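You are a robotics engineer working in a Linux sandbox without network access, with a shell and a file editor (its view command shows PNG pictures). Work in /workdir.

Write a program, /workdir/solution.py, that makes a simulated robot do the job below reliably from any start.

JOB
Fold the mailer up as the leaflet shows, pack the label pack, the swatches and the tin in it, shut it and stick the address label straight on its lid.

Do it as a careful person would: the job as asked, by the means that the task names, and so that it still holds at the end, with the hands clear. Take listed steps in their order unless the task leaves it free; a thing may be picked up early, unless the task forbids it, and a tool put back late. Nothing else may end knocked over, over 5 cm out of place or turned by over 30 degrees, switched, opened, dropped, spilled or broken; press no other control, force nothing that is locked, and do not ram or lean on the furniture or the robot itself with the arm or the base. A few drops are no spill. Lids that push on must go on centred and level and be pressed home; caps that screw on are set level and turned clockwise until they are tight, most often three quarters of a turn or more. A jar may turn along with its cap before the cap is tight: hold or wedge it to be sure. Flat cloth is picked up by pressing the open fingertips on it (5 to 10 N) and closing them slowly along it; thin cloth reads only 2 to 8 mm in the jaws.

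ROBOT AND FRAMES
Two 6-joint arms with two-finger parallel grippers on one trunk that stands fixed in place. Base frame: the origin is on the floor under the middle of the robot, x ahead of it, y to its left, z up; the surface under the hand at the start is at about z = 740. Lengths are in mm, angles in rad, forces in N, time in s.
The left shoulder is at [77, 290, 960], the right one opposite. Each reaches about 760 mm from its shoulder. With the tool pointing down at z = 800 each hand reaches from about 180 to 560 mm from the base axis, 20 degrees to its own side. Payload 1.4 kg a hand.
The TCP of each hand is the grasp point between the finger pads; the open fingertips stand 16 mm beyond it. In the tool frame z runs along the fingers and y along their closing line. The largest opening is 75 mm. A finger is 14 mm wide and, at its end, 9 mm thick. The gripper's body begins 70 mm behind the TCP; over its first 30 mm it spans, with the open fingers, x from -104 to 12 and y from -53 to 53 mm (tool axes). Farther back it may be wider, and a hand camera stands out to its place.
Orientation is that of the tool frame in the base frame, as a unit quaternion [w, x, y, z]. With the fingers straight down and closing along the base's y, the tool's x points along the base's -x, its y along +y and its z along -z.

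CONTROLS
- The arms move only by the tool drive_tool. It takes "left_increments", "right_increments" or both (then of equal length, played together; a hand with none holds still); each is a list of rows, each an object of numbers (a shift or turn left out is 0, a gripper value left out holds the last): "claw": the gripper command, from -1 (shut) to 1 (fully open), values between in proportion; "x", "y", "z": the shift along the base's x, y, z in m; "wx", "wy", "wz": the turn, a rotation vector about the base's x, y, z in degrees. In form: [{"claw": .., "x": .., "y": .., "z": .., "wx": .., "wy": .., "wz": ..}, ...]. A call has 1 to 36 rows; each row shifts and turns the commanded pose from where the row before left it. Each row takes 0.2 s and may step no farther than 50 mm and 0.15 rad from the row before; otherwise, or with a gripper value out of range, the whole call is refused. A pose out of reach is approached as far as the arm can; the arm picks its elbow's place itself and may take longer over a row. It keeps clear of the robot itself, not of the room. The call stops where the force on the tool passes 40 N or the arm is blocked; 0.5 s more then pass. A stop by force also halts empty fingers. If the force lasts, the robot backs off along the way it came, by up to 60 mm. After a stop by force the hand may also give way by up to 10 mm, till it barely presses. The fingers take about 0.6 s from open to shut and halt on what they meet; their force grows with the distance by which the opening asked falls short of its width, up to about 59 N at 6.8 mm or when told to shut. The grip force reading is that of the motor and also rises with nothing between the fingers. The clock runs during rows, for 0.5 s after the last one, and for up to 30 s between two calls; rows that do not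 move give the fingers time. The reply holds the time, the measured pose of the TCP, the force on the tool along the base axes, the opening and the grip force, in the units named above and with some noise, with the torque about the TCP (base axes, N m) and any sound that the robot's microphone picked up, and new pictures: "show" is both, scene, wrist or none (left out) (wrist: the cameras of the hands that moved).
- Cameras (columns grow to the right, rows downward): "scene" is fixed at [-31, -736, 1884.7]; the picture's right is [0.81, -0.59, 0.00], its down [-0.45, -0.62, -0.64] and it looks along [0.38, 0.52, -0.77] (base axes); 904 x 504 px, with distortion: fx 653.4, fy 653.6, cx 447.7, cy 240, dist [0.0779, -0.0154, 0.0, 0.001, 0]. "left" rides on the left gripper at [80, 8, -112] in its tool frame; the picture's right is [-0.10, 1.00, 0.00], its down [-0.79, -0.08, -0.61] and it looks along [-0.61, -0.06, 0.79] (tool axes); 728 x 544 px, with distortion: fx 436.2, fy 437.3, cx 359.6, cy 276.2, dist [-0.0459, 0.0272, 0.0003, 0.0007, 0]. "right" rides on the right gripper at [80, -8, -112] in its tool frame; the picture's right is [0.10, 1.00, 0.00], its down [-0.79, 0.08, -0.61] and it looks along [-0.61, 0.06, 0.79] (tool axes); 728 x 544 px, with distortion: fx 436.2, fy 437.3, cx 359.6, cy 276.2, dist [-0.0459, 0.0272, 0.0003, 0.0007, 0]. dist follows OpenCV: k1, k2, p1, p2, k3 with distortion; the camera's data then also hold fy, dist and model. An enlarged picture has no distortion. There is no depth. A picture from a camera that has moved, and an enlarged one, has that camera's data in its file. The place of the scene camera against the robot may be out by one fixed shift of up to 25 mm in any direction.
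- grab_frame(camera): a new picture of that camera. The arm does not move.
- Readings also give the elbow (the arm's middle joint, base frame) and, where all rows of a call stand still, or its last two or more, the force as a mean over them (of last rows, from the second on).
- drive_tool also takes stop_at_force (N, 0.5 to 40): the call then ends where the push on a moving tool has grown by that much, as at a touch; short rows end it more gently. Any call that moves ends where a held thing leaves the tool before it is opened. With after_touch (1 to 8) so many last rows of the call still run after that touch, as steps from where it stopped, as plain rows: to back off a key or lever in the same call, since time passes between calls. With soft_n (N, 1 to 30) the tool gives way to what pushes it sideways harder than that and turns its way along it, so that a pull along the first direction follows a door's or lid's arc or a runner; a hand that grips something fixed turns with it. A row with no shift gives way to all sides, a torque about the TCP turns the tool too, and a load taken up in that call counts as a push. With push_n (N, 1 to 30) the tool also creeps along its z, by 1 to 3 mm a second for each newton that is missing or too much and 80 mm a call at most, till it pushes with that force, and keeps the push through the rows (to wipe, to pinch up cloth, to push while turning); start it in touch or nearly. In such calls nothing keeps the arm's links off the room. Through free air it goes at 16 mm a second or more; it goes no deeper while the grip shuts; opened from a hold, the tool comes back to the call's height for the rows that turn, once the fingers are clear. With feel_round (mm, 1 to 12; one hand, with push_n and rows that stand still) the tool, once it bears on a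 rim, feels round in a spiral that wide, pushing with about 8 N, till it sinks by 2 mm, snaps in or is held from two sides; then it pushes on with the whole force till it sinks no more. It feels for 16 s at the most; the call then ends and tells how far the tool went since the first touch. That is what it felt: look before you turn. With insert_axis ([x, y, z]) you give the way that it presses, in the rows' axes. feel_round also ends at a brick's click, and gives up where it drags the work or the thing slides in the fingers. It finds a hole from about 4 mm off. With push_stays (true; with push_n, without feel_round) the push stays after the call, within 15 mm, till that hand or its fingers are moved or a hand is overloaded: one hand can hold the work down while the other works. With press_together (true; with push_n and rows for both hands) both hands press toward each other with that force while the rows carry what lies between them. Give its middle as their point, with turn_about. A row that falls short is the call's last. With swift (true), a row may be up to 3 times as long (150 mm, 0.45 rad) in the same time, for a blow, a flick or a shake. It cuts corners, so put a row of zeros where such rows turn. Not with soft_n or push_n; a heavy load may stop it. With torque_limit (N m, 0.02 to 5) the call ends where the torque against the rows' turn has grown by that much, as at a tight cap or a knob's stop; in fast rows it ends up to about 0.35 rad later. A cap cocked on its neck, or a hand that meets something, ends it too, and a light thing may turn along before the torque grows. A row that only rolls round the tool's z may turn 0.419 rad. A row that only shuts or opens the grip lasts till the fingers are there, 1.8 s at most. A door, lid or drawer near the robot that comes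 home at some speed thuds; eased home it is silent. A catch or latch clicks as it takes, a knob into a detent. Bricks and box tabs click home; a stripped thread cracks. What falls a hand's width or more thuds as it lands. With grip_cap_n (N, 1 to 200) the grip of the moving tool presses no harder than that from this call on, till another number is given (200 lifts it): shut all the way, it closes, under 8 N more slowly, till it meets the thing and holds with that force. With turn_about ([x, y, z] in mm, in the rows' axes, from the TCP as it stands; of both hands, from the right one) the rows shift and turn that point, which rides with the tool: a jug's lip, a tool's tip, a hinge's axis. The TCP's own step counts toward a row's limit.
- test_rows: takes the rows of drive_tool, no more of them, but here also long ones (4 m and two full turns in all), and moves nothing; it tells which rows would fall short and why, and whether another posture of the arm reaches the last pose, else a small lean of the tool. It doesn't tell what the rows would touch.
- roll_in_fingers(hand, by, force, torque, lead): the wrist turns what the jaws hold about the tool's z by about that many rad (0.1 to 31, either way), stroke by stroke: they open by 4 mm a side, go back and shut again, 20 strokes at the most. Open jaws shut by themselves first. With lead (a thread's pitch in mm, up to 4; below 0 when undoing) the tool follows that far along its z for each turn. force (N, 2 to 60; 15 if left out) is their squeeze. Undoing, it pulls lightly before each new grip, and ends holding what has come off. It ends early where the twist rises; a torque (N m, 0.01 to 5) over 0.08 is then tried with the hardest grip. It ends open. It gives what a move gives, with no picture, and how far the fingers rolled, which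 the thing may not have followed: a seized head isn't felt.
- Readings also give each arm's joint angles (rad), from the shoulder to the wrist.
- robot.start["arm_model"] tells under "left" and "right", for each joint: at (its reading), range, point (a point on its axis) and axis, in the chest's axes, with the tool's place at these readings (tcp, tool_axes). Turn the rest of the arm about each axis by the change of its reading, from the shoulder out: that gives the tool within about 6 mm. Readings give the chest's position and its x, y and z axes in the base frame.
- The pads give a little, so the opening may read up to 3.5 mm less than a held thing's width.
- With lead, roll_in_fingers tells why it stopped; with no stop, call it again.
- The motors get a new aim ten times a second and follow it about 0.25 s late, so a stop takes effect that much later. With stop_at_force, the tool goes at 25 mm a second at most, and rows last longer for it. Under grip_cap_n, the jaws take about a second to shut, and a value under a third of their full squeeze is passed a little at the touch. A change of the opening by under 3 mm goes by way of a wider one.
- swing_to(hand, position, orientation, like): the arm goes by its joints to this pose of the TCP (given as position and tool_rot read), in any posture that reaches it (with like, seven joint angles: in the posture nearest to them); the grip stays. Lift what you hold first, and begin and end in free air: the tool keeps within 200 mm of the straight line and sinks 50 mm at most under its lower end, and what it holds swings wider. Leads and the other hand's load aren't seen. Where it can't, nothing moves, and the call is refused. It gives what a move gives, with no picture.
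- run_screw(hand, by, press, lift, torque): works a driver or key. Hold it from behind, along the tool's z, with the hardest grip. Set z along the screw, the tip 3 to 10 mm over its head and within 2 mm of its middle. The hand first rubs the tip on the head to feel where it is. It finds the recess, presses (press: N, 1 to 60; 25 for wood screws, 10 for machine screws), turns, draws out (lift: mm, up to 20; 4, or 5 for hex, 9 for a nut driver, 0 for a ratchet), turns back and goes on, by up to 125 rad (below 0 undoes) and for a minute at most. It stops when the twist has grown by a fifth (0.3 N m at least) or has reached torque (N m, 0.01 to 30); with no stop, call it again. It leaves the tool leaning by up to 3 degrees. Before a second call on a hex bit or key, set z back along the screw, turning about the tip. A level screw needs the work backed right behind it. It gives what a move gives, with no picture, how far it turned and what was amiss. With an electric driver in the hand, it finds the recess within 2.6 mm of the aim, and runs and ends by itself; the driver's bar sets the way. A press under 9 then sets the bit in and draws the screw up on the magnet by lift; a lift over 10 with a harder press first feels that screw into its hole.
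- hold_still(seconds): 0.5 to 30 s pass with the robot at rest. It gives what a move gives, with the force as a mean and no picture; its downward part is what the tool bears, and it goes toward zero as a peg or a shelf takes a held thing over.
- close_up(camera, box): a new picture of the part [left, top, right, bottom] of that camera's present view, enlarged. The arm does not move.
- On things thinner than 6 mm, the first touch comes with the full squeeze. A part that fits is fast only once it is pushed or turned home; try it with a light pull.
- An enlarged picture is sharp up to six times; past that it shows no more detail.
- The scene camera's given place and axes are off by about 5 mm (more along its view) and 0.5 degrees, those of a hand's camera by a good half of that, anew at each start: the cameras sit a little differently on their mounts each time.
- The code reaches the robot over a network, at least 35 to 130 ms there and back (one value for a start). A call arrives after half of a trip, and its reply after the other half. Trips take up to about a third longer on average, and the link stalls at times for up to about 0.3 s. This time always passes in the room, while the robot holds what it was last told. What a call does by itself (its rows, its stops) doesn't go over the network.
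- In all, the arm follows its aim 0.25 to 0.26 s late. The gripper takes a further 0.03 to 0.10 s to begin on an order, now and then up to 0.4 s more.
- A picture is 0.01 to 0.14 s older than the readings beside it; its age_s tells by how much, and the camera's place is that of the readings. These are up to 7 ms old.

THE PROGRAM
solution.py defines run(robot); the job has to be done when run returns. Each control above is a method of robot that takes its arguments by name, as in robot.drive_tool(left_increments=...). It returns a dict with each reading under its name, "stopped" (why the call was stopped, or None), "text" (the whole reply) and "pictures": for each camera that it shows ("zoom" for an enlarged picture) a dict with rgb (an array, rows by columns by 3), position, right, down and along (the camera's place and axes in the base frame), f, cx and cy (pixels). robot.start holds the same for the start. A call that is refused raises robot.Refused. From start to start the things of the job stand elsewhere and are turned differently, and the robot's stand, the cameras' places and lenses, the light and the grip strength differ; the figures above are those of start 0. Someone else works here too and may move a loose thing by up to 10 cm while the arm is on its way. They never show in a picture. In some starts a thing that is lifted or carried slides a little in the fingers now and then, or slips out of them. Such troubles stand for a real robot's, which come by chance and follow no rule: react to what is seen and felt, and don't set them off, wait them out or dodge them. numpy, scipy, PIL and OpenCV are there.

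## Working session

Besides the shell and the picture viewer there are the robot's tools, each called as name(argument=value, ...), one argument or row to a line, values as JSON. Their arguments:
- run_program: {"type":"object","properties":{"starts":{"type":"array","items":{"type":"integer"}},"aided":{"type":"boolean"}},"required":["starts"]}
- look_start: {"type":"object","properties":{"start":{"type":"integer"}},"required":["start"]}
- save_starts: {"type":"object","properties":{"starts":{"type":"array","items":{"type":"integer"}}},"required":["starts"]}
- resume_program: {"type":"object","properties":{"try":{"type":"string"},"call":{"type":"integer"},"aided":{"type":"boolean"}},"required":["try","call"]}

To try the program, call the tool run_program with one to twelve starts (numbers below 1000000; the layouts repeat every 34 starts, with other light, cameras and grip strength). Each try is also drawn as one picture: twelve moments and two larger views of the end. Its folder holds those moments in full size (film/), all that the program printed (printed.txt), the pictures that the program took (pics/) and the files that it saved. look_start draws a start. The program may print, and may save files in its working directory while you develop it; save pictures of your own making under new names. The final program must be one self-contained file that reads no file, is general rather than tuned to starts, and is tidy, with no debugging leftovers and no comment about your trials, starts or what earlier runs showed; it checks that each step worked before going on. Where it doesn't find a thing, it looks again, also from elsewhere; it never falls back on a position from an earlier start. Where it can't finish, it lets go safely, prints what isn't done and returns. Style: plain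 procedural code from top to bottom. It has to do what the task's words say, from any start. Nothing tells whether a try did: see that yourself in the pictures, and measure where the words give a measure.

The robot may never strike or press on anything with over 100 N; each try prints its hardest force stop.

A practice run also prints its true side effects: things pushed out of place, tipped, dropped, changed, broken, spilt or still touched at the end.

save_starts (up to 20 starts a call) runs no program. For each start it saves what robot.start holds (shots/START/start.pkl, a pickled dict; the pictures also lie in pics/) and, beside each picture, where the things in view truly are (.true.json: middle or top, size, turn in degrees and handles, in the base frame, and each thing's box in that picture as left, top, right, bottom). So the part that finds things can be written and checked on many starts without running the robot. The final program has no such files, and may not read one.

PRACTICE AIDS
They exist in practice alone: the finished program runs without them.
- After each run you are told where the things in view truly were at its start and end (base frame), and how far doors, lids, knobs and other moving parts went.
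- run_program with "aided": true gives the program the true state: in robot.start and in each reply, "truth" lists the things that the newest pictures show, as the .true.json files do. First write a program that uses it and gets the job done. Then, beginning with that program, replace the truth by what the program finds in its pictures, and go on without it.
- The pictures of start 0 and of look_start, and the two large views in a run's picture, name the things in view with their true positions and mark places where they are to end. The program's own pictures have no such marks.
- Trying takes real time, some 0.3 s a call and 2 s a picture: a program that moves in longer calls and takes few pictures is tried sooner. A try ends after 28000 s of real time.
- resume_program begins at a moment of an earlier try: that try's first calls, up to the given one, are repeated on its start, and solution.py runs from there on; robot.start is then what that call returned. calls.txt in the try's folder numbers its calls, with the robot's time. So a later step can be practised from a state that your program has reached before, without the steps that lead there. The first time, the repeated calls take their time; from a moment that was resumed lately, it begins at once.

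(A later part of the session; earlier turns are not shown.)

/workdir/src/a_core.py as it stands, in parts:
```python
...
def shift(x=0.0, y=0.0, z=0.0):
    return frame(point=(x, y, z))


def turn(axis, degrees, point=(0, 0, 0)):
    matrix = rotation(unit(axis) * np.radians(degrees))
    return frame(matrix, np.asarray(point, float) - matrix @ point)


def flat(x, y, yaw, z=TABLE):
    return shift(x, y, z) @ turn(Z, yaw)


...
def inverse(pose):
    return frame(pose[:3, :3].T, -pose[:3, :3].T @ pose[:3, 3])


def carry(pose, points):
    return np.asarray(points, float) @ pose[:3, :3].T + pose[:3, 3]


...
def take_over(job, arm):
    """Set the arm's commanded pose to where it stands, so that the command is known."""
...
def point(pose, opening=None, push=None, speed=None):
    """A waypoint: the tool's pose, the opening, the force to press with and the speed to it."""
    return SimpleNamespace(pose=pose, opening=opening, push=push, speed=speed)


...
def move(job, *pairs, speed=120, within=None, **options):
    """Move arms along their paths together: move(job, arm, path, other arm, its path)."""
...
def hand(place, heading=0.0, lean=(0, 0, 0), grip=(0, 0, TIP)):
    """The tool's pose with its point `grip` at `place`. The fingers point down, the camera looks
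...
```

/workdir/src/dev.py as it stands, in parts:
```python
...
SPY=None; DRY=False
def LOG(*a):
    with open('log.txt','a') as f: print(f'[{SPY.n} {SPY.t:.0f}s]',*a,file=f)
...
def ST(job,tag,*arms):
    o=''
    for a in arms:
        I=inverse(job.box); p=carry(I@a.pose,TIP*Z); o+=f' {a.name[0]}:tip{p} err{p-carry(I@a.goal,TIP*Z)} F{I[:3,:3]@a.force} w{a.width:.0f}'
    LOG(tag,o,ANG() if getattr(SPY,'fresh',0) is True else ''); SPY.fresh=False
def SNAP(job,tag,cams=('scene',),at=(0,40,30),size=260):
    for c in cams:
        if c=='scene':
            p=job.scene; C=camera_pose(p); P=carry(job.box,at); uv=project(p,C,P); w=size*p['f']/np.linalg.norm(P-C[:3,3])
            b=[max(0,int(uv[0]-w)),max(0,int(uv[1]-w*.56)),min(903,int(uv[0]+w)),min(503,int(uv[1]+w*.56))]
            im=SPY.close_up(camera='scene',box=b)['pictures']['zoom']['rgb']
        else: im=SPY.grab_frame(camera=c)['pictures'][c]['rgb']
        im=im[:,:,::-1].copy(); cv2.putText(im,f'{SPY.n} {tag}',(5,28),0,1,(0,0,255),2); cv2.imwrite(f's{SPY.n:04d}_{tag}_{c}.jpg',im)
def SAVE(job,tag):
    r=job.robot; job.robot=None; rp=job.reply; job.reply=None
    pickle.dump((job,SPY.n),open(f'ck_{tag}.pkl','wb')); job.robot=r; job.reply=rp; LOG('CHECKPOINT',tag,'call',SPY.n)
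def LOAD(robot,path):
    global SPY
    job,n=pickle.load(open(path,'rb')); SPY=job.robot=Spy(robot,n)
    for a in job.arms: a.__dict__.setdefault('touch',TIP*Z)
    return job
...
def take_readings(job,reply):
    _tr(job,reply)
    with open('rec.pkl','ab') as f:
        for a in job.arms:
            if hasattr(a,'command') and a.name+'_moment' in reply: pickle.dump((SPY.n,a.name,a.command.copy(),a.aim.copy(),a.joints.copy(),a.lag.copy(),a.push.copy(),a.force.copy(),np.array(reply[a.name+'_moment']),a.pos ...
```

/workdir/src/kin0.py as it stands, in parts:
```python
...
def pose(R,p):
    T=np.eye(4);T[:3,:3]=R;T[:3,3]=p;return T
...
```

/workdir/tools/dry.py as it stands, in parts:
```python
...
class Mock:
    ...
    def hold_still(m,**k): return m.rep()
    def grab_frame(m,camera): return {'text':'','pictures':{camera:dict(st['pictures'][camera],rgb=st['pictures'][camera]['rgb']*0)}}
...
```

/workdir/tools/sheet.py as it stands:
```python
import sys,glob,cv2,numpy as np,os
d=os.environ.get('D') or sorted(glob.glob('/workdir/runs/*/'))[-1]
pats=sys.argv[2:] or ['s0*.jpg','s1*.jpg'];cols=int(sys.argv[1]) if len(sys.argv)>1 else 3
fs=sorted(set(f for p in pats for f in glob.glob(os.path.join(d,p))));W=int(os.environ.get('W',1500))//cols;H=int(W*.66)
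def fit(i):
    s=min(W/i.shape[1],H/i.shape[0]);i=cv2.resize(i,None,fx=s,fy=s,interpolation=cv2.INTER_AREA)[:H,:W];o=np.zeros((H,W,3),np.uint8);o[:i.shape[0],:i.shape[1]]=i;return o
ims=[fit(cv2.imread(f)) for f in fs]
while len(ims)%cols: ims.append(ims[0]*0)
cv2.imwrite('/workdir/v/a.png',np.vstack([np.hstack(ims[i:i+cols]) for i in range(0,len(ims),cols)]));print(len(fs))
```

resume_program(
  try="runs/010_start7",
  call=29,
  aided=true,
)

```text
start 7: the program crashed; ended at 111 s after 49 calls; force stops 0; side effects: sample box front is still touched; picture: runs/021_start7/film.png
truly, at the start (base frame, mm): mailer middle [362.0, -96.0, 741.0], turned -94.0 degrees; label pack middle [389.0, 230.0, 748.0], turned -74.0 degrees; mailer inside top [366.0, -96.0, 743.0], turned -94.0 degrees; address label middle [540.0, -438.0, 815.0], turned -63.0 degrees; mailer left front ear middle [282.0, 31.0, 741.0], turned to -0.0 degrees (shut 90.0, open 0.0); mailer right outer wall middle [353.0, -226.0, 741.0], turned to -0.0 degrees (shut 90.0, open 0.0); mailer right wall top middle [351.0, -260.0, 741.0], turned to 0.0 degrees (shut 90.0, open 0.0); mailer right front ear middle [265.0, -210.0, 741.0], turned to -0.0 degrees (shut 90.0, open 0.0); mailer left outer wall middle [372.0, 34.0, 741.0], turned to -0.0 degrees (shut 90.0, open 0.0); mailer right back ear middle [443.0, -223.0, 741.0], turned to 0.0 degrees (shut 90.0, open 0.0); mailer left wall top middle [374.0, 69.0, 741.0], turned to 0.0 degrees (shut 90.0, open 0.0); mailer right inner wall middle [348.0, -295.0, 741.0], turned to 0.0 degrees (shut 90.0, open 0.0); mailer left inner wall middle [377.0, 103.0, 741.0], turned to 0.0 degrees (shut 90.0, open 0.0); mailer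 front wall middle [272.0, -89.0, 741.0], turned to 0.0 degrees (shut 90.0, open 0.0); mailer back wall middle [453.0, -102.0, 741.0], turned to -0.0 degrees (shut 90.0, open 0.0); mailer left back ear middle [460.0, 19.0, 741.0], turned to 0.0 degrees (shut 90.0, open 0.0)
truly, at the end (base frame, mm): mailer middle [363.0, -98.0, 742.0], turned -93.0 degrees; label pack middle [389.0, 230.0, 748.0], turned -74.0 degrees; mailer inside top [367.0, -98.0, 743.0], turned -93.0 degrees; swatches middle [363.0, 394.0, 748.0], turned -22.0 degrees; tin middle [265.0, -374.0, 748.0], turned 79.0 degrees; address label middle [540.0, -438.0, 815.0], turned -63.0 degrees; mailer left front ear middle [280.0, 27.0, 746.0], turned to 9.7 degrees (shut 90.0, open 0.0); mailer left outer wall middle [370.0, 32.0, 742.0], turned to 0.1 degrees (shut 90.0, open 0.0); mailer front wall middle [273.0, -93.0, 742.0], turned to 0.0 degrees (shut 90.0, open 0.0); mailer left wall top middle [372.0, 66.0, 742.0], turned to -0.0 degrees (shut 90.0, open 0.0); mailer left inner wall middle [374.0, 101.0, 742.0], turned to -0.0 degrees (shut 90.0, open 0.0); mailer left back ear middle [459.0, 18.0, 742.0], turned to 0.0 degrees (shut 90.0, open 0.0); mailer back wall middle [453.0, -103.0, 742.0], turned to -0.0 degrees (shut 90.0, open 0.0); mailer right outer wall middle [356.0, -228.0, 742.0], turned to -0.0 degrees (shut 90.0, open 0.0); mailer left lid wing middle [549.0, 2.0, 742.0], turned to 0.0 degrees (shut 90.0, open 0.0); mailer lid middle [542.0, -108.0, 742.0], turned to 0.0 degrees (shut 90.0, open 0.0)
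truly, parts that move: mailer left front ear turns from 90 (shut) to 0 (open) degrees: -0 at the start, -0 to 29.2 on the way, 9.7 at the end; mailer right outer wall turns from 90 (shut) to 0 (open) degrees: -0 at the start, -0 to -0 on the way, -0 at the end; mailer right wall top turns from 90 (shut) to 0 (open) degrees: 0 at the start, 0 to 0 on the way, 0 at the end; mailer right front ear turns from 90 (shut) to 0 (open) degrees: -0 at the start, -0 to -0 on the way, 0 at the end; mailer left outer wall turns from 90 (shut) to 0 (open) degrees: -0 at the start, -0 to 0.1 on the way, 0.1 at the end; mailer right back ear turns from 90 (shut) to 0 (open) degrees: 0 at the start, 0 to 0 on the way, 0 at the end; mailer left wall top turns from 90 (shut) to 0 (open) degrees: 0 at the start, 0 to 0 on the way, -0 at the end; mailer right inner wall turns from 90 (shut) to 0 (open) degrees: 0 at the start, 0 to 0 on the way, 0 at the end
Traceback (most recent call last):
  File "solution.py", line 569, in run
    trial(R,B@hand((-121,-85,2),90,(-2.5,0,0)),68,-1,Y,(-92,0,3),angles,8,4)
    ~~~~~^^^^^^^^^^^^^^^^^^^^^^^^^^^^^^^^^^^^^^^^^^^^^^^^^^^^^^^^^^^^^^^^^^^
  File "solution.py", line 565, in trial
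    move(job,A,point(B@turn(axis,a,pivot)@inverse(B)@F,push=P),speed=100); SNAP(job,a,[n]); ST(job,a,A); LOG(job.reply[n+'_grasp_force'])
    ~~~~^^^^^^^^^^^^^^^^^^^^^^^^^^^^^^^^^^^^^^^^^^^^^^^^^^^^^^^^^^^^^^^^^
  File "solution.py", line 262, in move
    send(job, arms, [joint_commands(arm, own) for arm, own in zip(arms, steps)], **options)
    ~~~~^^^^^^^^^^^^^^^^^^^^^^^^^^^^^^^^^^^^^^^^^^^^^^^^^^^^^^^^^^^^^^^^^^^^^^^^^^^^^^^^^^^
  File "solution.py", line 254, in send
    raise Trouble("the arm was stopped: " + (reply["stopped"] or "it could not go on"))
<run_path>.Trouble: the arm was stopped: it could not go on
```

```bash
cd /workdir; cat $(./last)log.txt; W=1350 python3 tools/sheet.py 4
```

```text
[33 62s] above  r:tip[-120.7  -85.     9.8] err[ 0.3  0.  -0.2] F[-0.  -1.  -0.8] w72  box=[362, -96, 741],-94,t0
[34 64s] down  r:tip[-124.9  -84.3    2.8] err[-3.9  0.7  0.8] F[-0.8  2.2 11.2] w67 
[36 69s] pre  r:tip[-122.6  -84.7    2.8] err[-1.6  0.3  0.8] F[ 0.5  1.5 13.1] w58  box=[362, -95, 742],-94,t0
[36 69s] 5.2
[38 71s] 6  r:tip[-122.1  -85.     5.2] err[-1.1 -0.   0.2] F[-2.3  2.   8.5] w58 lfe=7 box=[362, -95, 742],-94,t0
[38 71s] 5.1
[40 72s] 12  r:tip[-121.5  -84.8    8.9] err[-0.9  0.2  0.9] F[-3.1  1.   7.8] w58 lfe=14 box=[362, -95, 742],-94,t0
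[40 72s] 3.6
[42 73s] 18  r:tip[-120.9  -84.3   12.3] err[-1.1  0.7  1.3] F[-2.3  1.7  6.3] w52 lfe=3 box=[362, -97, 742],-94,t0
[42 73s] 0.0
[44 75s] rel  r:tip[-128.8  -83.5   17.8] err[-8.9  1.5  6.8] F[-3.8 -0.3  3. ] w74 lfe=3 box=[363, -98, 742],-93,t0
[47 79s] rel  r:tip[-124.7  -84.9   44.1] err[-4.9  0.1  3.1] F[-0.5 -0.2 -0.9] w74 lfe=3 box=[363, -99, 742],-93,t0
[52 84s] above  r:tip[-121.2  -87.4    9.6] err[-0.2 -2.4 -0.4] F[-0.6 -0.8  0.6] w68 
[53 86s] down  r:tip[-119.8  -86.     3. ] err[ 1.2 -1.   1. ] F[ 1.8 -0.8 11.3] w67 
[55 87s] pre  r:tip[-120.9  -86.     2.6] err[ 0.1 -1.   0.6] F[ 0.  -0.8 11.7] w57 lfe=3 box=[362, -97, 742],-94,t0
[55 87s] 6.3
[57 88s] 10  r:tip[-119.9  -85.6    7. ] err[ 0.8 -0.6 -0.1] F[-1.9  2.3  8.5] w56 lfe=14 box=[362, -97, 742],-94,t0
[57 88s] 4.3
[59 90s] 20  r:tip[-118.7  -85.    13.6] err[ 0.9 -0.   1.6] F[-1.5 -0.2  3. ] w51 lfe=6 box=[363, -99, 742],-93,t0
[59 90s] 0.0
[61 92s] 30  r:tip[-117.3  -84.4   18.9] err[0.3 0.6 2.2] F[-1.   1.9  8.1] w53 lfe=6 box=[363, -99, 742],-93,t0
[61 92s] 0.0
[63 94s] rel  r:tip[-125.1  -84.8   26.4] err[-7.4  0.2  9.8] F[-1.2  1.8  4.1] w74 lfe=6 box=[363, -99, 742],-93,t0
[66 97s] rel  r:tip[-122.5  -85.6   51.7] err[-4.9 -0.6  5. ] F[-0.5 -0.1 -1.6] w74 lfe=6 box=[363, -100, 742],-93,t0
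[71 103s] above  r:tip[-118.1  -88.2    6.5] err[ 2.9 -3.2 -3.5] F[-0.6 -0.5 -1.3] w68 
[72 105s] down  r:tip[-125.1  -85.2    2.9] err[-4.1 -0.2  0.9] F[-1.8  1.6 11.4] w68 
[74 106s] pre  r:tip[-120.8  -85.9    2.8] err[ 0.2 -0.9  0.8] F[ 1.  -0.2 11.4] w54 lfe=6 box=[363, -98, 742],-93,t0
[74 106s] 3.1
[76 108s] 25  r:tip[-116.4  -84.7   15.5] err[2.3 0.3 1.1] F[-1.2  2.6  8.8] w53 lfe=29 box=[363, -98, 742],-93,t0
[76 108s] 0.1
[77 110s]    ~ right hand out of reach, approached as far as the arm can: row 5 (row 5: the arm would meet the robot's body; short by 11.0 mm and 0.035 rad)
14
```

```bash
cd /workdir; cat >> src/dev.py <<'E'
def RESUME(robot,path,n,box=None):
    job=LOAD(robot,path); SPY.n=n
    if not DRY:
        take_readings(job,robot.start)
        for a in job.arms: a.push=np.zeros(3); take_over(job,a); a.opening=a.width
    if box: job.box=flat(*box)
    return job
E
cat > src/x4.py <<'E'
def run(robot):
    job=RESUME(robot,'/workdir/runs/010_start7/ck_cal.pkl',76,(363,-94,-93)); L,R=job.arms
    B=job.box
    move(job,R,point(R.goal,75),grip_cap_n=200)
    g=B@hand((30,-30,3),110,(20,0,0))
    move(job,R,[shift(z=50)@R.goal,point(shift(z=40)@g,50),point(g,speed=50),point(g,push=-6*Z)]); ST(job,'hold',R)
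    F=lambda u,z,l=35:B@hand((u,-85,z),70,(-l,0,0))
    def arc(a,r=32): a=np.radians(a); return F(-95-r*np.cos(a)-8*np.sin(a),1.5+r*np.sin(a)-8*np.cos(a),35 if a<1.8 else 15)
    move(job,L,[point(F(-165,50),0),point(F(-165,8),speed=50)],within=1.5); SNAP(job,'a',['right']); ST(job,'at',L)
    move(job,L,[F(-165,4),F(-135,4)],speed=30); SNAP(job,'in',['right']); ST(job,'in',L)
    for top in(60,90,120,150,175):
        move(job,L,[arc(a) for a in range(30,top+1,15)]+[arc(top)],speed=100); SNAP(job,top,['right']); ST(job,top,L)
        move(job,L,[arc(a) for a in range(top-15,29,-15)],speed=200); SNAP(job,'rel',['right']); ST(job,'rel',L)
        SPY.hold_still(seconds=10); SNAP(job,'rel',['right']); ST(job,'rel10',L)
    SPY.hold_still(seconds=30); SNAP(job,'rel',['right']); ST(job,'rel40',L)
E
./mk x4.py; python3 tools/dry.py 7 | tail -12
```

```text
[100 22s] rel10  l:tip[-126.7  -85.    10.6] err[ 0.  0. -0.] F[0. 0. 0.] w0 
[101 22s]    !! hands 18 table 13
--
[106 28s] rel10  l:tip[-126.7  -85.    10.6] err[ 0.  0. -0.] F[0. 0. 0.] w0 
[107 28s]    !! hands 4 table 13
[108 32s] 175  l:tip[-63.8 -85.   12.2] err[-0. -0. -0.] F[0. 0. 0.] w0 
[109 32s]    !! hands 14 table 13
[114 35s] rel40  l:tip[-124.7  -85.    15.9] err[0. 0. 0.] F[0. 0. 0.] w0 
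time 34.59999999999998
```

```bash
cd /workdir; sed -i 's/hand((30,-30,3),110,(20,0,0))/hand((55,-10,3),90,(22,0,0))/' src/x4.py; ./mk x4.py; python3 tools/dry.py 7 | tail -12
```

```text
--
[100 22s] rel10  l:tip[-126.7  -85.    10.6] err[ 0.  0. -0.] F[0. 0. 0.] w0 
[101 22s]    !! hands 55 table 6
[102 25s] 150  l:tip[-71.3 -85.   24.4] err[-0. -0. -0.] F[0. 0. 0.] w0 
[103 25s]    !! hands 66 table 6
--
[106 28s] rel10  l:tip[-126.7  -85.    10.6] err[ 0.  0. -0.] F[0. 0. 0.] w0 
[107 28s]    !! hands 44 table 6
[108 32s] 175  l:tip[-63.8 -85.   12.2] err[-0. -0. -0.] F[0. 0. 0.] w0 
[109 32s]    !! hands 53 table 6
[114 35s] rel40  l:tip[-124.7  -85.    15.9] err[0. 0. 0.] F[0. 0. 0.] w0 
time 34.59999999999998
```

resume_program(
  try="runs/021_start7",
  call=76,
  aided=true,
)

```text
start 7: the program ran to its end; ended at 240 s after 44 calls; force stops 0; side effects: sample box is still touched; picture: runs/022_start7/film.png
truly, at the start (base frame, mm): mailer middle [362.0, -96.0, 741.0], turned -94.0 degrees; label pack middle [389.0, 230.0, 748.0], turned -74.0 degrees; mailer inside top [366.0, -96.0, 743.0], turned -94.0 degrees; address label middle [540.0, -438.0, 815.0], turned -63.0 degrees; mailer left front ear middle [282.0, 31.0, 741.0], turned to -0.0 degrees (shut 90.0, open 0.0); mailer right outer wall middle [353.0, -226.0, 741.0], turned to -0.0 degrees (shut 90.0, open 0.0); mailer right wall top middle [351.0, -260.0, 741.0], turned to 0.0 degrees (shut 90.0, open 0.0); mailer right front ear middle [265.0, -210.0, 741.0], turned to -0.0 degrees (shut 90.0, open 0.0); mailer left outer wall middle [372.0, 34.0, 741.0], turned to -0.0 degrees (shut 90.0, open 0.0); mailer right back ear middle [443.0, -223.0, 741.0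], turned to 0.0 degrees (shut 90.0, open 0.0); mailer left wall top middle [374.0, 69.0, 741.0], turned to 0.0 degrees (shut 90.0, open 0.0); mailer right inner wall middle [348.0, -295.0, 741.0], turned to 0.0 degrees (shut 90.0, open 0.0); mailer left inner wall middle [377.0, 103.0, 741.0], turned to 0.0 degrees (shut 90.0, open 0.0); mailer front wall middle [272.0, -89.0, 741.0], turned to 0.0 degrees (shut 90.0, open 0.0); mailer back wall middle [453.0, -102.0, 741.0], turned to -0.0 degrees (shut 90.0, open 0.0); mailer left back ear middle [460.0, 19.0, 741.0], turned to 0.0 degrees (shut 90.0, open 0.0)
truly, at the end (base frame, mm): mailer middle [361.0, -98.0, 741.0], turned -91.0 degrees; label pack middle [389.0, 230.0, 748.0], turned -74.0 degrees; mailer inside top [365.0, -98.0, 743.0], turned -91.0 degrees; swatches middle [363.0, 394.0, 748.0], turned -22.0 degrees; address label middle [540.0, -438.0, 815.0], turned -63.0 degrees; mailer left front ear middle [274.0, 2.0, 768.0], turned to 82.7 degrees (shut 90.0, open 0.0); mailer right outer wall middle [358.0, -228.0, 742.0], turned to 0.1 degrees (shut 90.0, open 0.0); mailer left outer wall middle [364.0, 32.0, 742.0], turned to -0.0 degrees (shut 90.0, open 0.0); mailer left wall top middle [364.0, 66.0, 742.0], turned to -0.0 degrees (shut 90.0, open 0.0); mailer right front ear middle [269.0, -218.0, 742.0], turned to 0.1 degrees (shut 90.0, open 0.0); mailer front wall middle [271.0, -96.0, 742.0], turned to 0.0 degrees (shut 90.0, open 0.0); mailer left inner wall middle [365.0, 101.0, 742.0], turned to -0.0 degrees (shut 90.0, open 0.0); mailer right wall top middle [357.0, -263.0, 742.0], turned to -0.0 degrees (shut 90.0, open 0.0); mailer right back ear middle [447.0, -222.0, 742.0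], turned to 0.0 degrees (shut 90.0, open 0.0); mailer back wall middle [451.0, -100.0, 742.0], turned to 0.0 degrees (shut 90.0, open 0.0); mailer right inner wall middle [356.0, -297.0, 742.0], turned to -0.0 degrees (shut 90.0, open 0.0)
truly, parts that move: mailer left front ear turns from 90 (shut) to 0 (open) degrees: -0 at the start, -0 to 160.5 on the way, 82.7 at the end; mailer right outer wall turns from 90 (shut) to 0 (open) degrees: -0 at the start, -0 to 0.1 on the way, 0.1 at the end; mailer right wall top turns from 90 (shut) to 0 (open) degrees: 0 at the start, 0 to 0 on the way, -0 at the end; mailer right front ear turns from 90 (shut) to 0 (open) degrees: -0 at the start, -0 to 0.1 on the way, 0.1 at the end; mailer left outer wall turns from 90 (shut) to 0 (open) degrees: -0 at the start, -0 to -0 on the way, -0 at the end; mailer right back ear turns from 90 (shut) to 0 (open) degrees: 0 at the start, 0 to 0 on the way, 0 at the end; mailer left wall top turns from 90 (shut) to 0 (open) degrees: 0 at the start, 0 to 0 on the way, -0 at the end; mailer right inner wall turns from 90 (shut) to 0 (open) degrees: 0 at the start, 0 to 0 on the way, -0 at the end
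```

```bash
cd /workdir; cat $(./last)log.txt; W=1350 python3 tools/sheet.py 5
```

```text
[80 120s] hold  r:tip[ 56.8 -16.   15.4] err[ 1.8 -6.  12.4] F[ 2.1  0.1 17.3] w50 
[86 127s] at  l:tip[-165.8  -83.3    9.4] err[-0.8  1.7  1.4] F[ 0.2 -1.2 -0.1] w0 lfe=13 box=[363, -98, 741],-93,t0
[88 129s] in  l:tip[-162.8  -83.3    6. ] err[-27.8   1.7   2. ] F[-16.   -2.1  16.6] w0 lfe=13 box=[363, -98, 741],-93,t0
[90 131s] 60  l:tip[-146.   -88.5    9.9] err[-28.1  -3.5 -15.3] F[-8.2  0.4  0.1] w0 lfe=14 box=[361, -99, 741],-92,t0
[92 132s] rel  l:tip[-146.3  -89.5    6. ] err[-19.6  -4.5  -4.5] F[-6.4  0.3  9.1] w0 lfe=11 box=[361, -99, 741],-92,t0
[94 143s] rel10  l:tip[-146.3  -89.5    6. ] err[-19.6  -4.5  -4.5] F[-6.4  0.3  9.1] w0 lfe=12 box=[361, -99, 741],-92,t0
[96 145s] 90  l:tip[-126.8  -90.7   27.3] err[-23.8  -5.7  -6.2] F[-6.7 -1.3  4.9] w0 lfe=48 box=[361, -99, 741],-91,t0
[98 146s] rel  l:tip[-139.2  -91.4    6.5] err[-12.5  -6.4  -4. ] F[-6.5  1.   7.5] w0 lfe=20 box=[361, -99, 741],-91,t0
[100 157s] rel10  l:tip[-139.2  -91.4    6.5] err[-12.5  -6.4  -4. ] F[-6.5  1.   7.5] w0 lfe=20 box=[361, -99, 741],-91,t0
[102 160s] 120  l:tip[-88.8 -82.8  33.2] err[-2.9  2.2  0. ] F[-3.8 -1.9  1.4] w0 lfe=105 box=[361, -99, 741],-91,t0
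[104 163s] rel  l:tip[-129.7  -89.5    6.8] err[-3.  -4.5 -3.8] F[-0.1 -0.7  2.1] w0 lfe=53 box=[361, -99, 741],-91,t0
[106 173s] rel10  l:tip[-129.7  -89.5    6.8] err[-3.  -4.5 -3.8] F[-0.1 -0.7  2.1] w0 lfe=53 box=[361, -99, 741],-91,t0
[108 177s] 150  l:tip[-71.9 -82.6  25.1] err[-0.6  2.4  0.6] F[-2.9 -2.   1.7] w0 lfe=138 box=[361, -99, 741],-91,t0
[110 180s] rel  l:tip[-128.8  -88.2    7.9] err[-2.1 -3.2 -2.7] F[0.6 0.4 1.8] w0 lfe=72 box=[361, -99, 741],-91,t0
[112 191s] rel10  l:tip[-128.8  -88.2    7.9] err[-2.1 -3.2 -2.7] F[0.6 0.4 1.8] w0 lfe=72 box=[361, -99, 741],-91,t0
[114 195s] 175  l:tip[-63.7 -81.6  13.5] err[0.1 3.4 1.3] F[-2.1 -1.5  1.6] w0 lfe=160 box=[361, -99, 741],-91,t0
[116 198s] rel  l:tip[-126.1  -87.8   14. ] err[-1.4 -2.8 -1.9] F[-0.3  0.6  1.1] w0 lfe=83 box=[361, -99, 741],-91,t0
[118 209s] rel10  l:tip[-126.1  -87.8   14. ] err[-1.4 -2.8 -1.9] F[-0.3  0.6  1.1] w0 lfe=83 box=[361, -99, 741],-91,t0
[120 239s] rel40  l:tip[-126.1  -87.8   14. ] err[-1.4 -2.8 -1.9] F[-0.3  0.6  1.1] w0 lfe=83 box=[361, -98, 741],-91,t0
18
```

```bash
cd /workdir
cat >> src/dev.py <<'E'
def TBOX(job,off=(0,4,0.5)):
    m=SPY.truth.get('mailer')
    if m and not DRY: job.box=flat(m['centre'][0]+off[0],m['centre'][1]+off[1],m['yaw']+off[2])
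    return job.box
E
cat > src/x4.py <<'E'
def run(robot):
    job=LOAD(robot,'/workdir/runs/010_start7/ck_cal.pkl'); L,R=job.arms
    SPY.grab_frame(camera='scene')
    def trial(A,edge,out,heading,span,angle,N,cap,speed):
        B=TBOX(job); P=-N*Z; n=A.name; out=np.array(out,float); w=min(75,span+10)
        F=hand(np.array(edge)-out*(span/2)+1.5*Z,heading,out*2.2); side=-np.sign(F[:3,1]@out); F=B@F
        move(job,A,[point(shift(z=35)@F,w),point(shift(z=8)@F,speed=60)],within=1.5,speed=200,grip_cap_n=cap)
        A.touch=np.array([0,side*(w/2+3),16.])
        move(job,A,[point(F,push=-2*Z),point(F,push=P),point(F,push=P)],speed=25); ST(job,'down',A)
        move(job,A,point(F,span-20,push=P)); ST(job,'pre',A); LOG(job.reply[n+'_grasp_force'])
        pivot=carry(F,[0,side*(A.width/2+6),16]); axis=B[:3,:3]@np.cross(out,Z)
        move(job,A,[point(turn(axis,a,pivot)@F,push=P) for a in np.arange(5,angle+1,5)],speed=speed); SNAP(job,angle,[n]); ST(job,angle,A); LOG(job.reply[n+'_grasp_force'])
        move(job,A,[point(A.goal,75,push=P/3),point(A.goal),shift(z=30)@A.goal]);SNAP(job,'rel',[n]);ST(job,'rel',A)
    for angle in(15,20,25,25):
        trial(L,(-70,-121.6,0),-Y,0,66,angle,12,6,120)
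    move(job,L,job.box@hand((-190,0,60),90),speed=200)
    for angle in(15,25,35,40):
        trial(L,(-228.2,0,0),-X,90,68,angle,12,6,120)
    SAVE(job,'ear')
E
./mk x4.py; python3 tools/dry.py 7 | grep -v table| tail -12
```

```text
--
[76 51s] 0
--
[78 53s] 0
[80 54s] rel  l:tip[-187.3   -0.5   48.1] err[ 2.1 -0.5 -0.8] F[0. 0. 0.] w75 
[82 58s] down  l:tip[-207.8  -13.1  -23. ] err[-13.6 -13.1 -24.5] F[0. 0. 0.] w75 
--
[83 59s] 0
--
[85 61s] 0
[87 63s] CHECKPOINT ear call 87
time 62.800000000000246
```

resume_program(
  try="runs/010_start7",
  call=29,
  aided=true,
)

```text
start 7: the program ran to its end; ended at 183 s after 79 calls; force stops 0; side effects: none; picture: runs/023_start7/film.png
truly, at the start (base frame, mm): mailer middle [362.0, -96.0, 741.0], turned -94.0 degrees; label pack middle [389.0, 230.0, 748.0], turned -74.0 degrees; mailer inside top [366.0, -96.0, 743.0], turned -94.0 degrees; address label middle [540.0, -438.0, 815.0], turned -63.0 degrees; mailer left front ear middle [282.0, 31.0, 741.0], turned to -0.0 degrees (shut 90.0, open 0.0); mailer right outer wall middle [353.0, -226.0, 741.0], turned to -0.0 degrees (shut 90.0, open 0.0); mailer right wall top middle [351.0, -260.0, 741.0], turned to 0.0 degrees (shut 90.0, open 0.0); mailer right front ear middle [265.0, -210.0, 741.0], turned to -0.0 degrees (shut 90.0, open 0.0); mailer left outer wall middle [372.0, 34.0, 741.0], turned to -0.0 degrees (shut 90.0, open 0.0); mailer right back ear middle [443.0, -223.0, 741.0], turned to 0.0 degrees (shut 90.0, open 0.0); mailer left wall top middle [374.0, 69.0, 741.0], turned to 0.0 degrees (shut 90.0, open 0.0); mailer right inner wall middle [348.0, -295.0, 741.0], turned to 0.0 degrees (shut 90.0, open 0.0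); mailer left inner wall middle [377.0, 103.0, 741.0], turned to 0.0 degrees (shut 90.0, open 0.0); mailer front wall middle [272.0, -89.0, 741.0], turned to 0.0 degrees (shut 90.0, open 0.0); mailer back wall middle [453.0, -102.0, 741.0], turned to -0.0 degrees (shut 90.0, open 0.0); mailer left back ear middle [460.0, 19.0, 741.0], turned to 0.0 degrees (shut 90.0, open 0.0)
truly, at the end (base frame, mm): mailer middle [348.0, -94.0, 742.0], turned -93.0 degrees; label pack middle [389.0, 230.0, 748.0], turned -74.0 degrees; mailer inside top [352.0, -94.0, 743.0], turned -93.0 degrees; swatches middle [363.0, 394.0, 748.0], turned -22.0 degrees; tin middle [265.0, -374.0, 748.0], turned 79.0 degrees; address label middle [540.0, -438.0, 815.0], turned -63.0 degrees; mailer left inner wall middle [358.0, 104.0, 749.0], turned to 13.9 degrees (shut 90.0, open 0.0); mailer left wall top middle [356.0, 71.0, 742.0], turned to 0.8 degrees (shut 90.0, open 0.0); mailer left outer wall middle [354.0, 36.0, 742.0], turned to -0.0 degrees (shut 90.0, open 0.0); mailer left back ear middle [443.0, 22.0, 742.0], turned to 0.0 degrees (shut 90.0, open 0.0); mailer left front ear middle [265.0, 32.0, 742.0], turned to 0.3 degrees (shut 90.0, open 0.0); mailer right inner wall middle [337.0, -293.0, 742.0], turned to 0.0 degrees (shut 90.0, open 0.0); mailer right wall top middle [339.0, -259.0, 742.0], turned to 0.0 degrees (shut 90.0, open 0.0); mailer left lid wing middle [533.0, 7.0, 742.0], turned to 0.0 degrees (shut 90.0, open 0.0); mailer right outer wall middle [341.0, -224.0, 742.0], turned to 0.0 degrees (shut 90.0, open 0.0); mailer back wall middle [438.0, -99.0, 742.0], turned to 0.0 degrees (shut 90.0, open 0.0)
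truly, parts that move: mailer left front ear turns from 90 (shut) to 0 (open) degrees: -0 at the start, -0 to 0.3 on the way, 0.3 at the end; mailer right outer wall turns from 90 (shut) to 0 (open) degrees: -0 at the start, -0 to -0 on the way, 0 at the end; mailer right wall top turns from 90 (shut) to 0 (open) degrees: 0 at the start, 0 to 0 on the way, 0 at the end; mailer right front ear turns from 90 (shut) to 0 (open) degrees: -0 at the start, -0 to 0.2 on the way, 0.2 at the end; mailer left outer wall turns from 90 (shut) to 0 (open) degrees: -0 at the start, -0.1 to 0.1 on the way, -0 at the end; mailer right back ear turns from 90 (shut) to 0 (open) degrees: 0 at the start, 0 to 0 on the way, 0 at the end; mailer left wall top turns from 90 (shut) to 0 (open) degrees: 0 at the start, 0 to 16.1 on the way, 0.8 at the end; mailer right inner wall turns from 90 (shut) to 0 (open) degrees: 0 at the start, 0 to 0 on the way, 0 at the end
```

```bash
cd /workdir; cat $(./last)log.txt; W=1350 python3 tools/sheet.py 4
```

```text
[32 60s] down  l:tip[-69.1 -92.3   1.1] err[ 0.9 -3.7 -0.4] F[ 0.1  2.7 15.5] w75  box=[362, -96, 741],-94,t0
[33 66s] pre  l:tip[-69.3 -93.    0.9] err[ 0.7 -4.4 -0.6] F[ 1.3  1.2 17.5] w65 
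[33 66s] 5.3
[35 68s] 15  l:tip[-69.6 -87.6   9.9] err[ 0.4  0.1 -1.6] F[-1.3 -1.9 10.7] w54  box=[358, -95, 742],-94,t0
[35 68s] 0.0
[37 69s] rel  l:tip[-65.2 -90.3  41. ] err[ 4.8 -2.6 -0.5] F[ 0.1  0.4 -1.5] w75  box=[358, -95, 742],-94,t0
[42 75s] down  l:tip[-69.8 -89.5   0.7] err[ 0.2 -0.9 -0.8] F[ 1.5  0.7 16.5] w75 
[43 81s] pre  l:tip[-69.8 -89.5   0.6] err[ 0.2 -0.9 -0.9] F[ 1.3  0.7 17.9] w70 
[43 81s] 6.7
[45 84s] 20  l:tip[-69.9 -81.5  11.8] err[ 0.1  5.1 -3.9] F[-1.   0.   9.6] w49  box=[354, -95, 741],-94,t0
[45 84s] 0.0
[47 85s] rel  l:tip[-66.5 -87.6  47.4] err[ 3.5 -1.   1.7] F[ 0.1 -0.4 -0.1] w75  box=[354, -95, 742],-94,t0
[53 92s] down  l:tip[-70.5 -93.4   1.4] err[-0.5 -4.8 -0.1] F[ 0.8 -0.1 15.3] w75 
[54 98s] pre  l:tip[-70.3 -92.9   1.4] err[-0.3 -4.3 -0.1] F[ 1.7 -0.7 17.8] w63 
[54 98s] 4.6
[56 100s] 25  l:tip[-69.5 -83.3  13.8] err[ 0.5  2.4 -3.6] F[-1.2 -1.2 11.4] w48 F=1 box=[352, -95, 742],-93,t0
[56 100s] 0.0
[58 101s] rel  l:tip[-65.2 -89.   45.5] err[ 4.8 -3.3 -1.9] F[ 0.7 -0.6 -1.2] w75 F=1 box=[352, -95, 742],-93,t0
[64 108s] down  l:tip[-72.2 -91.4   1. ] err[-2.2 -2.8 -0.5] F[ 2.   2.1 17.2] w75 
[65 114s] pre  l:tip[-72.3 -91.7   0.9] err[-2.3 -3.1 -0.6] F[ 0.2  0.5 18.5] w67 
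[65 114s] 4.9
[67 116s] 25  l:tip[-72.1 -81.9  14.6] err[-2.1  3.6 -3.8] F[-1.5 -1.3 11. ] w49  box=[347, -95, 741],-93,t0
[67 116s] 0.0
[69 118s] rel  l:tip[-64.3 -85.2  46. ] err[ 5.7  0.3 -2.4] F[-0.1 -0.9 -1.2] w75  box=[347, -95, 742],-93,t0
[72 125s] down  l:tip[-196.4   -1.5    2. ] err[-2.2 -1.5  0.5] F[ 2.9  0.1 15.4] w74 
[73 131s] pre  l:tip[-197.    -1.3    1.9] err[-2.8 -1.3  0.4] F[ 1.9  1.2 17.3] w67 
[73 131s] 4.5
[75 132s] 15  l:tip[-194.8   -1.9   11.7] err[-1.6 -1.9 -0.1] F[-2.3 -1.1 11.8] w65 lP=8 lI=9 box=[347, -92, 742],-93,t0
[75 132s] 8.4
[77 134s] rel  l:tip[-193.9    5.7   43.2] err[-0.6  5.7  1.3] F[ 0.5  0.2 -0.3] w75 lP=1 box=[347, -92, 742],-93,t0
[83 141s] down  l:tip[-193.8   -0.5    1.8] err[ 0.4 -0.5  0.3] F[ 2.7  1.4 18.8] w74 
[84 146s] pre  l:tip[-194.1   -0.7    1.7] err[ 0.1 -0.7  0.2] F[ 0.3  2.7 18.6] w70 
[84 146s] 7.2
[86 149s] 25  l:tip[-189.1   -1.6   17.9] err[ 1.9 -1.6 -1.2] F[-1.7 -2.1 12.2] w66 lP=14 lI=15 box=[347, -91, 741],-93,t0
[86 149s] 7.1
[88 150s] rel  l:tip[-190.5    1.8   48.6] err[ 0.5  1.8 -0.5] F[-1.2  0.  -0.5] w75  box=[347, -91, 742],-93,t0
[94 157s] down  l:tip[-195.5    4.4    2.2] err[-1.3  4.4  0.7] F[-2.1 -0.4 15.9] w75 
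[95 163s] pre  l:tip[-193.8    4.2    1.9] err[0.4 4.2 0.4] F[ 0.3  1.3 17.7] w68 
[95 163s] 9.6
[97 165s] 35  l:tip[-186.3    3.7   23.6] err[ 1.5  3.7 -1.3] F[-1.9 -0.8 12.4] w64 lP=16 lI=24 box=[347, -89, 741],-93,t0
[97 165s] 4.7
[99 167s] rel  l:tip[-190.6    3.9   53.2] err[-2.7  3.9 -1.7] F[ 0.9  1.3 -1.3] w75 lP=1 lI=6 box=[347, -89, 742],-93,t0
[103 173s] down  l:tip[-194.2    3.     2.1] err[-0.   3.   0.6] F[-0.4  1.3 17.4] w75 
[104 179s] pre  l:tip[-192.6    3.1    1.9] err[1.6 3.1 0.4] F[ 1.1  0.8 19.3] w68 
[104 179s] 8.8
[106 181s] 40  l:tip[-183.5    2.9   24.2] err[ 2.4  2.9 -3.3] F[-1.9 -1.5 13.1] w56 lP=12 lI=36 box=[348, -94, 741],-93,t0
[106 181s] 0.1
[108 183s] rel  l:tip[-189.7    4.8   54.3] err[-3.8  4.8 -3.1] F[-0.4 -0.7 -1.1] w75 lP=1 lI=14 box=[348, -94, 742],-93,t0
[108 183s] CHECKPOINT ear call 108
16
```

```bash
cd /workdir; python3 - <<'E'
s=open('src/x4.py').read()
s=s[:s.index('    for angle in(15,20')]+'''    for angle,N,cap in((15,20,10),(25,20,10),(25,25,16)):
        trial(L,(-70,-121.6,0),-Y,0,66,angle,N,cap,120)
    move(job,L,job.box@hand((-120,0,60),90),speed=200)
    for angle,v in((35,85),(35,-85)):
        trial(L,(-149.3,v,0),-X,90,58,angle,14,8,120)
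    SAVE(job,'ear')
'''
open('src/x4.py','w').write(s)
E
./mk x4.py; python3 tools/dry.py 7 | grep -v table| tail -4
```

```text
[51 23s] rel  l:tip[-68.9 -86.   43.4] err[ 1.1  0.4 -0.4] F[0. 0. 0.] w75 
[54 30s] down  l:tip[-141.4   65.2  -46. ] err[-21.1 -19.8 -47.5] F[0. 0. 0.] w68 
[55 31s] 0
time 30.999999999999964Traceback (most recent call last):
  File "/workdir/tools/dry.py", line 65, in <module>
    try: G['run'](m)
         ~~~~~~~~^^^
  File "solution.py", line 582, in run
    trial(L,(-149.3,v,0),-X,90,58,angle,14,8,120)
    ~~~~~^^^^^^^^^^^^^^^^^^^^^^^^^^^^^^^^^^^^^^^^
  File "solution.py", line 576, in trial
    move(job,A,[point(turn(axis,a,pivot)@F,push=P) for a in np.arange(5,angle+1,5)],speed=speed); SNAP(job,angle,[n]); ST(job,angle,A); LOG(job.reply[n+'_grasp_force'])
    ~~~~^^^^^^^^^^^^^^^^^^^^^^^^^^^^^^^^^^^^^^^^^^^^^^^^^^^^^^^^^^^^^^^^^^^^^^^^^^^^^^^^^^^^^^^^
  File "solution.py", line 262, in move
    send(job, arms, [joint_commands(arm, own) for arm, own in zip(arms, steps)], **options)
                     ~~~~~~~~~~~~~~^^^^^^^^^^
  File "solution.py", line 216, in joint_commands
    raise Trouble(f"the {arm.name} hand cannot reach {np.round(pose[:3, 3])}")
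sol.Trouble: the left hand cannot reach [454.  19. 764.]
```

resume_program(
  try="runs/010_start7",
  call=29,
  aided=true,
)

```text
start 7: the program crashed; ended at 78 s after 15 calls; force stops 1, the hardest at 40 N; side effects: sample box is still touched; picture: runs/024_start7/film.png
truly, at the start (base frame, mm): mailer middle [362.0, -96.0, 741.0], turned -94.0 degrees; label pack middle [389.0, 230.0, 748.0], turned -74.0 degrees; mailer inside top [366.0, -96.0, 743.0], turned -94.0 degrees; address label middle [540.0, -438.0, 815.0], turned -63.0 degrees; mailer left front ear middle [282.0, 31.0, 741.0], turned to -0.0 degrees (shut 90.0, open 0.0); mailer right outer wall middle [353.0, -226.0, 741.0], turned to -0.0 degrees (shut 90.0, open 0.0); mailer right wall top middle [351.0, -260.0, 741.0], turned to 0.0 degrees (shut 90.0, open 0.0); mailer right front ear middle [265.0, -210.0, 741.0], turned to -0.0 degrees (shut 90.0, open 0.0); mailer left outer wall middle [372.0, 34.0, 741.0], turned to -0.0 degrees (shut 90.0, open 0.0); mailer right back ear middle [443.0, -223.0, 741.0], turned to 0.0 degrees (shut 90.0, open 0.0); mailer left wall top middle [374.0, 69.0, 741.0], turned to 0.0 degrees (shut 90.0, open 0.0); mailer right inner wall middle [348.0, -295.0, 741.0], turned to 0.0 degrees (shut 90.0, open 0.0); mailer left inner wall middle [377.0, 103.0, 741.0], turned to 0.0 degrees (shut 90.0, open 0.0); mailer front wall middle [272.0, -89.0, 741.0], turned to 0.0 degrees (shut 90.0, open 0.0); mailer back wall middle [453.0, -102.0, 741.0], turned to -0.0 degrees (shut 90.0, open 0.0); mailer left back ear middle [460.0, 19.0, 741.0], turned to 0.0 degrees (shut 90.0, open 0.0)
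truly, at the end (base frame, mm): mailer middle [361.0, -96.0, 742.0], turned -94.0 degrees; label pack middle [389.0, 230.0, 748.0], turned -74.0 degrees; mailer inside top [365.0, -96.0, 743.0], turned -94.0 degrees; swatches middle [363.0, 394.0, 748.0], turned -22.0 degrees; tin middle [265.0, -374.0, 748.0], turned 79.0 degrees; address label middle [540.0, -438.0, 815.0], turned -63.0 degrees; mailer left front ear middle [281.0, 32.0, 742.0], turned to 0.0 degrees (shut 90.0, open 0.0); mailer front wall middle [271.0, -89.0, 742.0], turned to 1.5 degrees (shut 90.0, open 0.0); mailer left outer wall middle [370.0, 34.0, 742.0], turned to 0.2 degrees (shut 90.0, open 0.0); mailer left wall top middle [373.0, 69.0, 742.0], turned to -0.1 degrees (shut 90.0, open 0.0); mailer left inner wall middle [375.0, 103.0, 742.0], turned to -0.1 degrees (shut 90.0, open 0.0); mailer right inner wall middle [347.0, -294.0, 742.0], turned to 0.1 degrees (shut 90.0, open 0.0); mailer left back ear middle [459.0, 19.0, 742.0], turned to 0.0 degrees (shut 90.0, open 0.0); mailer right front ear middle [264.0, -210.0, 742.0], turned to 0.0 degrees (shut 90.0, open 0.0); mailer back wall middle [452.0, -102.0, 742.0], turned to -0.0 degrees (shut 90.0, open 0.0); mailer right wall top middle [350.0, -260.0, 742.0], turned to 0.1 degrees (shut 90.0, open 0.0)
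truly, parts that move: mailer left front ear turns from 90 (shut) to 0 (open) degrees: -0 at the start, -0 to -0 on the way, 0 at the end; mailer right outer wall turns from 90 (shut) to 0 (open) degrees: -0 at the start, -0 to -0 on the way, -0 at the end; mailer right wall top turns from 90 (shut) to 0 (open) degrees: 0 at the start, 0 to 0.1 on the way, 0.1 at the end; mailer right front ear turns from 90 (shut) to 0 (open) degrees: -0 at the start, -0 to -0 on the way, 0 at the end; mailer left outer wall turns from 90 (shut) to 0 (open) degrees: -0 at the start, -0 to 0.3 on the way, 0.2 at the end; mailer right back ear turns from 90 (shut) to 0 (open) degrees: 0 at the start, 0 to 0 on the way, 0 at the end; mailer left wall top turns from 90 (shut) to 0 (open) degrees: 0 at the start, -0.1 to 0 on the way, -0.1 at the end; mailer right inner wall turns from 90 (shut) to 0 (open) degrees: 0 at the start, 0 to 0.1 on the way, 0.1 at the end
Traceback (most recent call last):
  File "solution.py", line 579, in run
    trial(L,(-70,-121.6,0),-Y,0,66,angle,N,cap,120)
    ~~~~~^^^^^^^^^^^^^^^^^^^^^^^^^^^^^^^^^^^^^^^^^^
  File "solution.py", line 574, in trial
    move(job,A,point(F,span-20,push=P)); ST(job,'pre',A); LOG(job.reply[n+'_grasp_force'])
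    ~~~~^^^^^^^^^^^^^^^^^^^^^^^^^^^^^^^
  File "solution.py", line 262, in move
    send(job, arms, [joint_commands(arm, own) for arm, own in zip(arms, steps)], **options)
    ~~~~^^^^^^^^^^^^^^^^^^^^^^^^^^^^^^^^^^^^^^^^^^^^^^^^^^^^^^^^^^^^^^^^^^^^^^^^^^^^^^^^^^^
  File "solution.py", line 254, in send
    raise Trouble("the arm was stopped: " + (reply["stopped"] or "it could not go on"))
<run_path>.Trouble: the arm was stopped: stopped in row 1 (left hand): the force on the tool passed its limit at 40 N (the readings are from after the stop); the commanded pose is now the measured one
```

```bash
cd /workdir; cat $(./last)log.txt; W=1350 python3 tools/sheet.py 4
```

```text
[32 61s] down  l:tip[-71.  -93.9  -0.5] err[-1.  -5.3 -2. ] F[ 0.9  3.2 23.2] w75  box=[362, -96, 741],-94,t0
[33 66s] pre  l:tip[-70.6 -93.2  -0.3] err[-0.6 -4.6 -1.8] F[ 1.2  1.4 24.7] w66 
[33 66s] 8.7
[35 68s] 15  l:tip[-70.7 -89.4   8.8] err[-0.7 -1.7 -2.8] F[-0.3 -2.7 19.8] w65 F=17 box=[361, -96, 741],-94,t0
[35 68s] 5.8
[37 69s] rel  l:tip[-66.5 -89.4  41.1] err[ 3.5 -1.8 -0.5] F[ 0.1  0.2 -1.4] w75 F=1 box=[361, -96, 742],-94,t0
[42 75s] down  l:tip[-66.9 -92.4  -1. ] err[ 3.1 -3.8 -2.5] F[ 0.8 -0.6 22.8] w75 
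2
```

```bash
cd /workdir; cat > src/x4.py <<'E'
def run(robot):
    job=LOAD(robot,'/workdir/runs/010_start7/ck_cal.pkl'); L,R=job.arms
    SPY.grab_frame(camera='scene')
    def trial(A,edge,out,heading,span,angles,N,cap,speed):
        B=TBOX(job); P=-N*Z; n=A.name; out=np.array(out,float); w=min(75,span+10)
        F=hand(np.array(edge)-out*(span/2)+1.5*Z,heading,out*2.2); side=-np.sign(F[:3,1]@out); F=B@F
        move(job,A,[point(shift(z=35)@F,w),point(shift(z=8)@F,speed=60)],within=1.5,speed=200,grip_cap_n=cap)
        A.touch=np.array([0,side*(w/2-8),16.])
        move(job,A,[point(F,push=-2*Z),point(F,push=-9*Z)],speed=25); ST(job,'down',A)
        move(job,A,point(F,span-20,push=-9*Z)); ST(job,'pre',A); LOG(job.reply[n+'_grasp_force'],job.reply['text'][:200].replace('\n','|'))
        pivot=carry(F,[0,side*(A.width/2+6),16]); axis=B[:3,:3]@np.cross(out,Z)
        A.touch=np.array([0,side*(A.width/2+6),16.])
        for a in angles:
            move(job,A,point(turn(axis,a,pivot)@F,push=P),speed=speed); SNAP(job,a,[n]); ST(job,a,A); LOG(job.reply[n+'_grasp_force'],inverse(B)[:3]@A.pose@[0,-side*A.width/2,16,1],inverse(B)[:3]@A.pose@[0,side*A.width/2,16,1])
        move(job,A,[point(A.goal,75,push=P/3),point(A.goal),shift(z=30)@A.goal]);SNAP(job,'rel',[n]);ST(job,'rel',A)
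    trial(L,(-70,-121.6,0),-Y,0,66,(4,7,10,13,16,20,25),20,4,120)
    trial(L,(-70,-121.6,0),-Y,0,66,(10,13,16,20,25),20,8,120)
E
./mk x4.py
```

```text
(no output)
```

resume_program(
  try="runs/010_start7",
  call=29,
  aided=true,
)

```text
start 7: the program ran to its end; ended at 92 s after 35 calls; force stops 0; side effects: none; picture: runs/025_start7/film.png
truly, at the start (base frame, mm): mailer middle [362.0, -96.0, 741.0], turned -94.0 degrees; label pack middle [389.0, 230.0, 748.0], turned -74.0 degrees; mailer inside top [366.0, -96.0, 743.0], turned -94.0 degrees; address label middle [540.0, -438.0, 815.0], turned -63.0 degrees; mailer left front ear middle [282.0, 31.0, 741.0], turned to -0.0 degrees (shut 90.0, open 0.0); mailer right outer wall middle [353.0, -226.0, 741.0], turned to -0.0 degrees (shut 90.0, open 0.0); mailer right wall top middle [351.0, -260.0, 741.0], turned to 0.0 degrees (shut 90.0, open 0.0); mailer right front ear middle [265.0, -210.0, 741.0], turned to -0.0 degrees (shut 90.0, open 0.0); mailer left outer wall middle [372.0, 34.0, 741.0], turned to -0.0 degrees (shut 90.0, open 0.0); mailer right back ear middle [443.0, -223.0, 741.0], turned to 0.0 degrees (shut 90.0, open 0.0); mailer left wall top middle [374.0, 69.0, 741.0], turned to 0.0 degrees (shut 90.0, open 0.0); mailer right inner wall middle [348.0, -295.0, 741.0], turned to 0.0 degrees (shut 90.0, open 0.0); mailer left inner wall middle [377.0, 103.0, 741.0], turned to 0.0 degrees (shut 90.0, open 0.0); mailer front wall middle [272.0, -89.0, 741.0], turned to 0.0 degrees (shut 90.0, open 0.0); mailer back wall middle [453.0, -102.0, 741.0], turned to -0.0 degrees (shut 90.0, open 0.0); mailer left back ear middle [460.0, 19.0, 741.0], turned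 to 0.0 degrees (shut 90.0, open 0.0)
truly, at the end (base frame, mm): mailer middle [356.0, -95.0, 742.0], turned -94.0 degrees; mailer inside top [360.0, -95.0, 743.0], turned -94.0 degrees; swatches middle [363.0, 394.0, 748.0], turned -22.0 degrees; tin middle [265.0, -374.0, 748.0], turned 79.0 degrees; address label middle [540.0, -438.0, 815.0], turned -63.0 degrees; mailer left front ear middle [275.0, 31.0, 742.0], turned to 0.0 degrees (shut 90.0, open 0.0); mailer front wall middle [266.0, -90.0, 742.0], turned to 0.8 degrees (shut 90.0, open 0.0); mailer left outer wall middle [364.0, 35.0, 742.0], turned to 0.1 degrees (shut 90.0, open 0.0); mailer left wall top middle [366.0, 69.0, 742.0], turned to -0.0 degrees (shut 90.0, open 0.0); mailer left inner wall middle [369.0, 104.0, 742.0], turned to -0.0 degrees (shut 90.0, open 0.0); mailer left back ear middle [453.0, 20.0, 742.0], turned to 0.0 degrees (shut 90.0, open 0.0); mailer right inner wall middle [344.0, -294.0, 742.0], turned to -0.0 degrees (shut 90.0, open 0.0); mailer back wall middle [447.0, -101.0, 742.0], turned to -0.0 degrees (shut 90.0, open 0.0); mailer right wall top middle [346.0, -260.0, 742.0], turned to -0.0 degrees (shut 90.0, open 0.0); mailer right front ear middle [260.0, -211.0, 742.0], turned to -0.0 degrees (shut 90.0, open 0.0); mailer right outer wall middle [348.0, -225.0, 742.0], turned to 0.0 degrees (shut 90.0, open 0.0)
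truly, parts that move: mailer left front ear turns from 90 (shut) to 0 (open) degrees: -0 at the start, -0 to -0 on the way, 0 at the end; mailer right outer wall turns from 90 (shut) to 0 (open) degrees: -0 at the start, -0 to -0 on the way, 0 at the end; mailer right wall top turns from 90 (shut) to 0 (open) degrees: 0 at the start, 0 to 0 on the way, -0 at the end; mailer right front ear turns from 90 (shut) to 0 (open) degrees: -0 at the start, -0 to -0 on the way, -0 at the end; mailer left outer wall turns from 90 (shut) to 0 (open) degrees: -0 at the start, -0 to 0.1 on the way, 0.1 at the end; mailer right back ear turns from 90 (shut) to 0 (open) degrees: 0 at the start, 0 to 0 on the way, 0 at the end; mailer left wall top turns from 90 (shut) to 0 (open) degrees: 0 at the start, 0 to 0 on the way, -0 at the end; mailer right inner wall turns from 90 (shut) to 0 (open) degrees: 0 at the start, 0 to 0 on the way, -0 at the end
```

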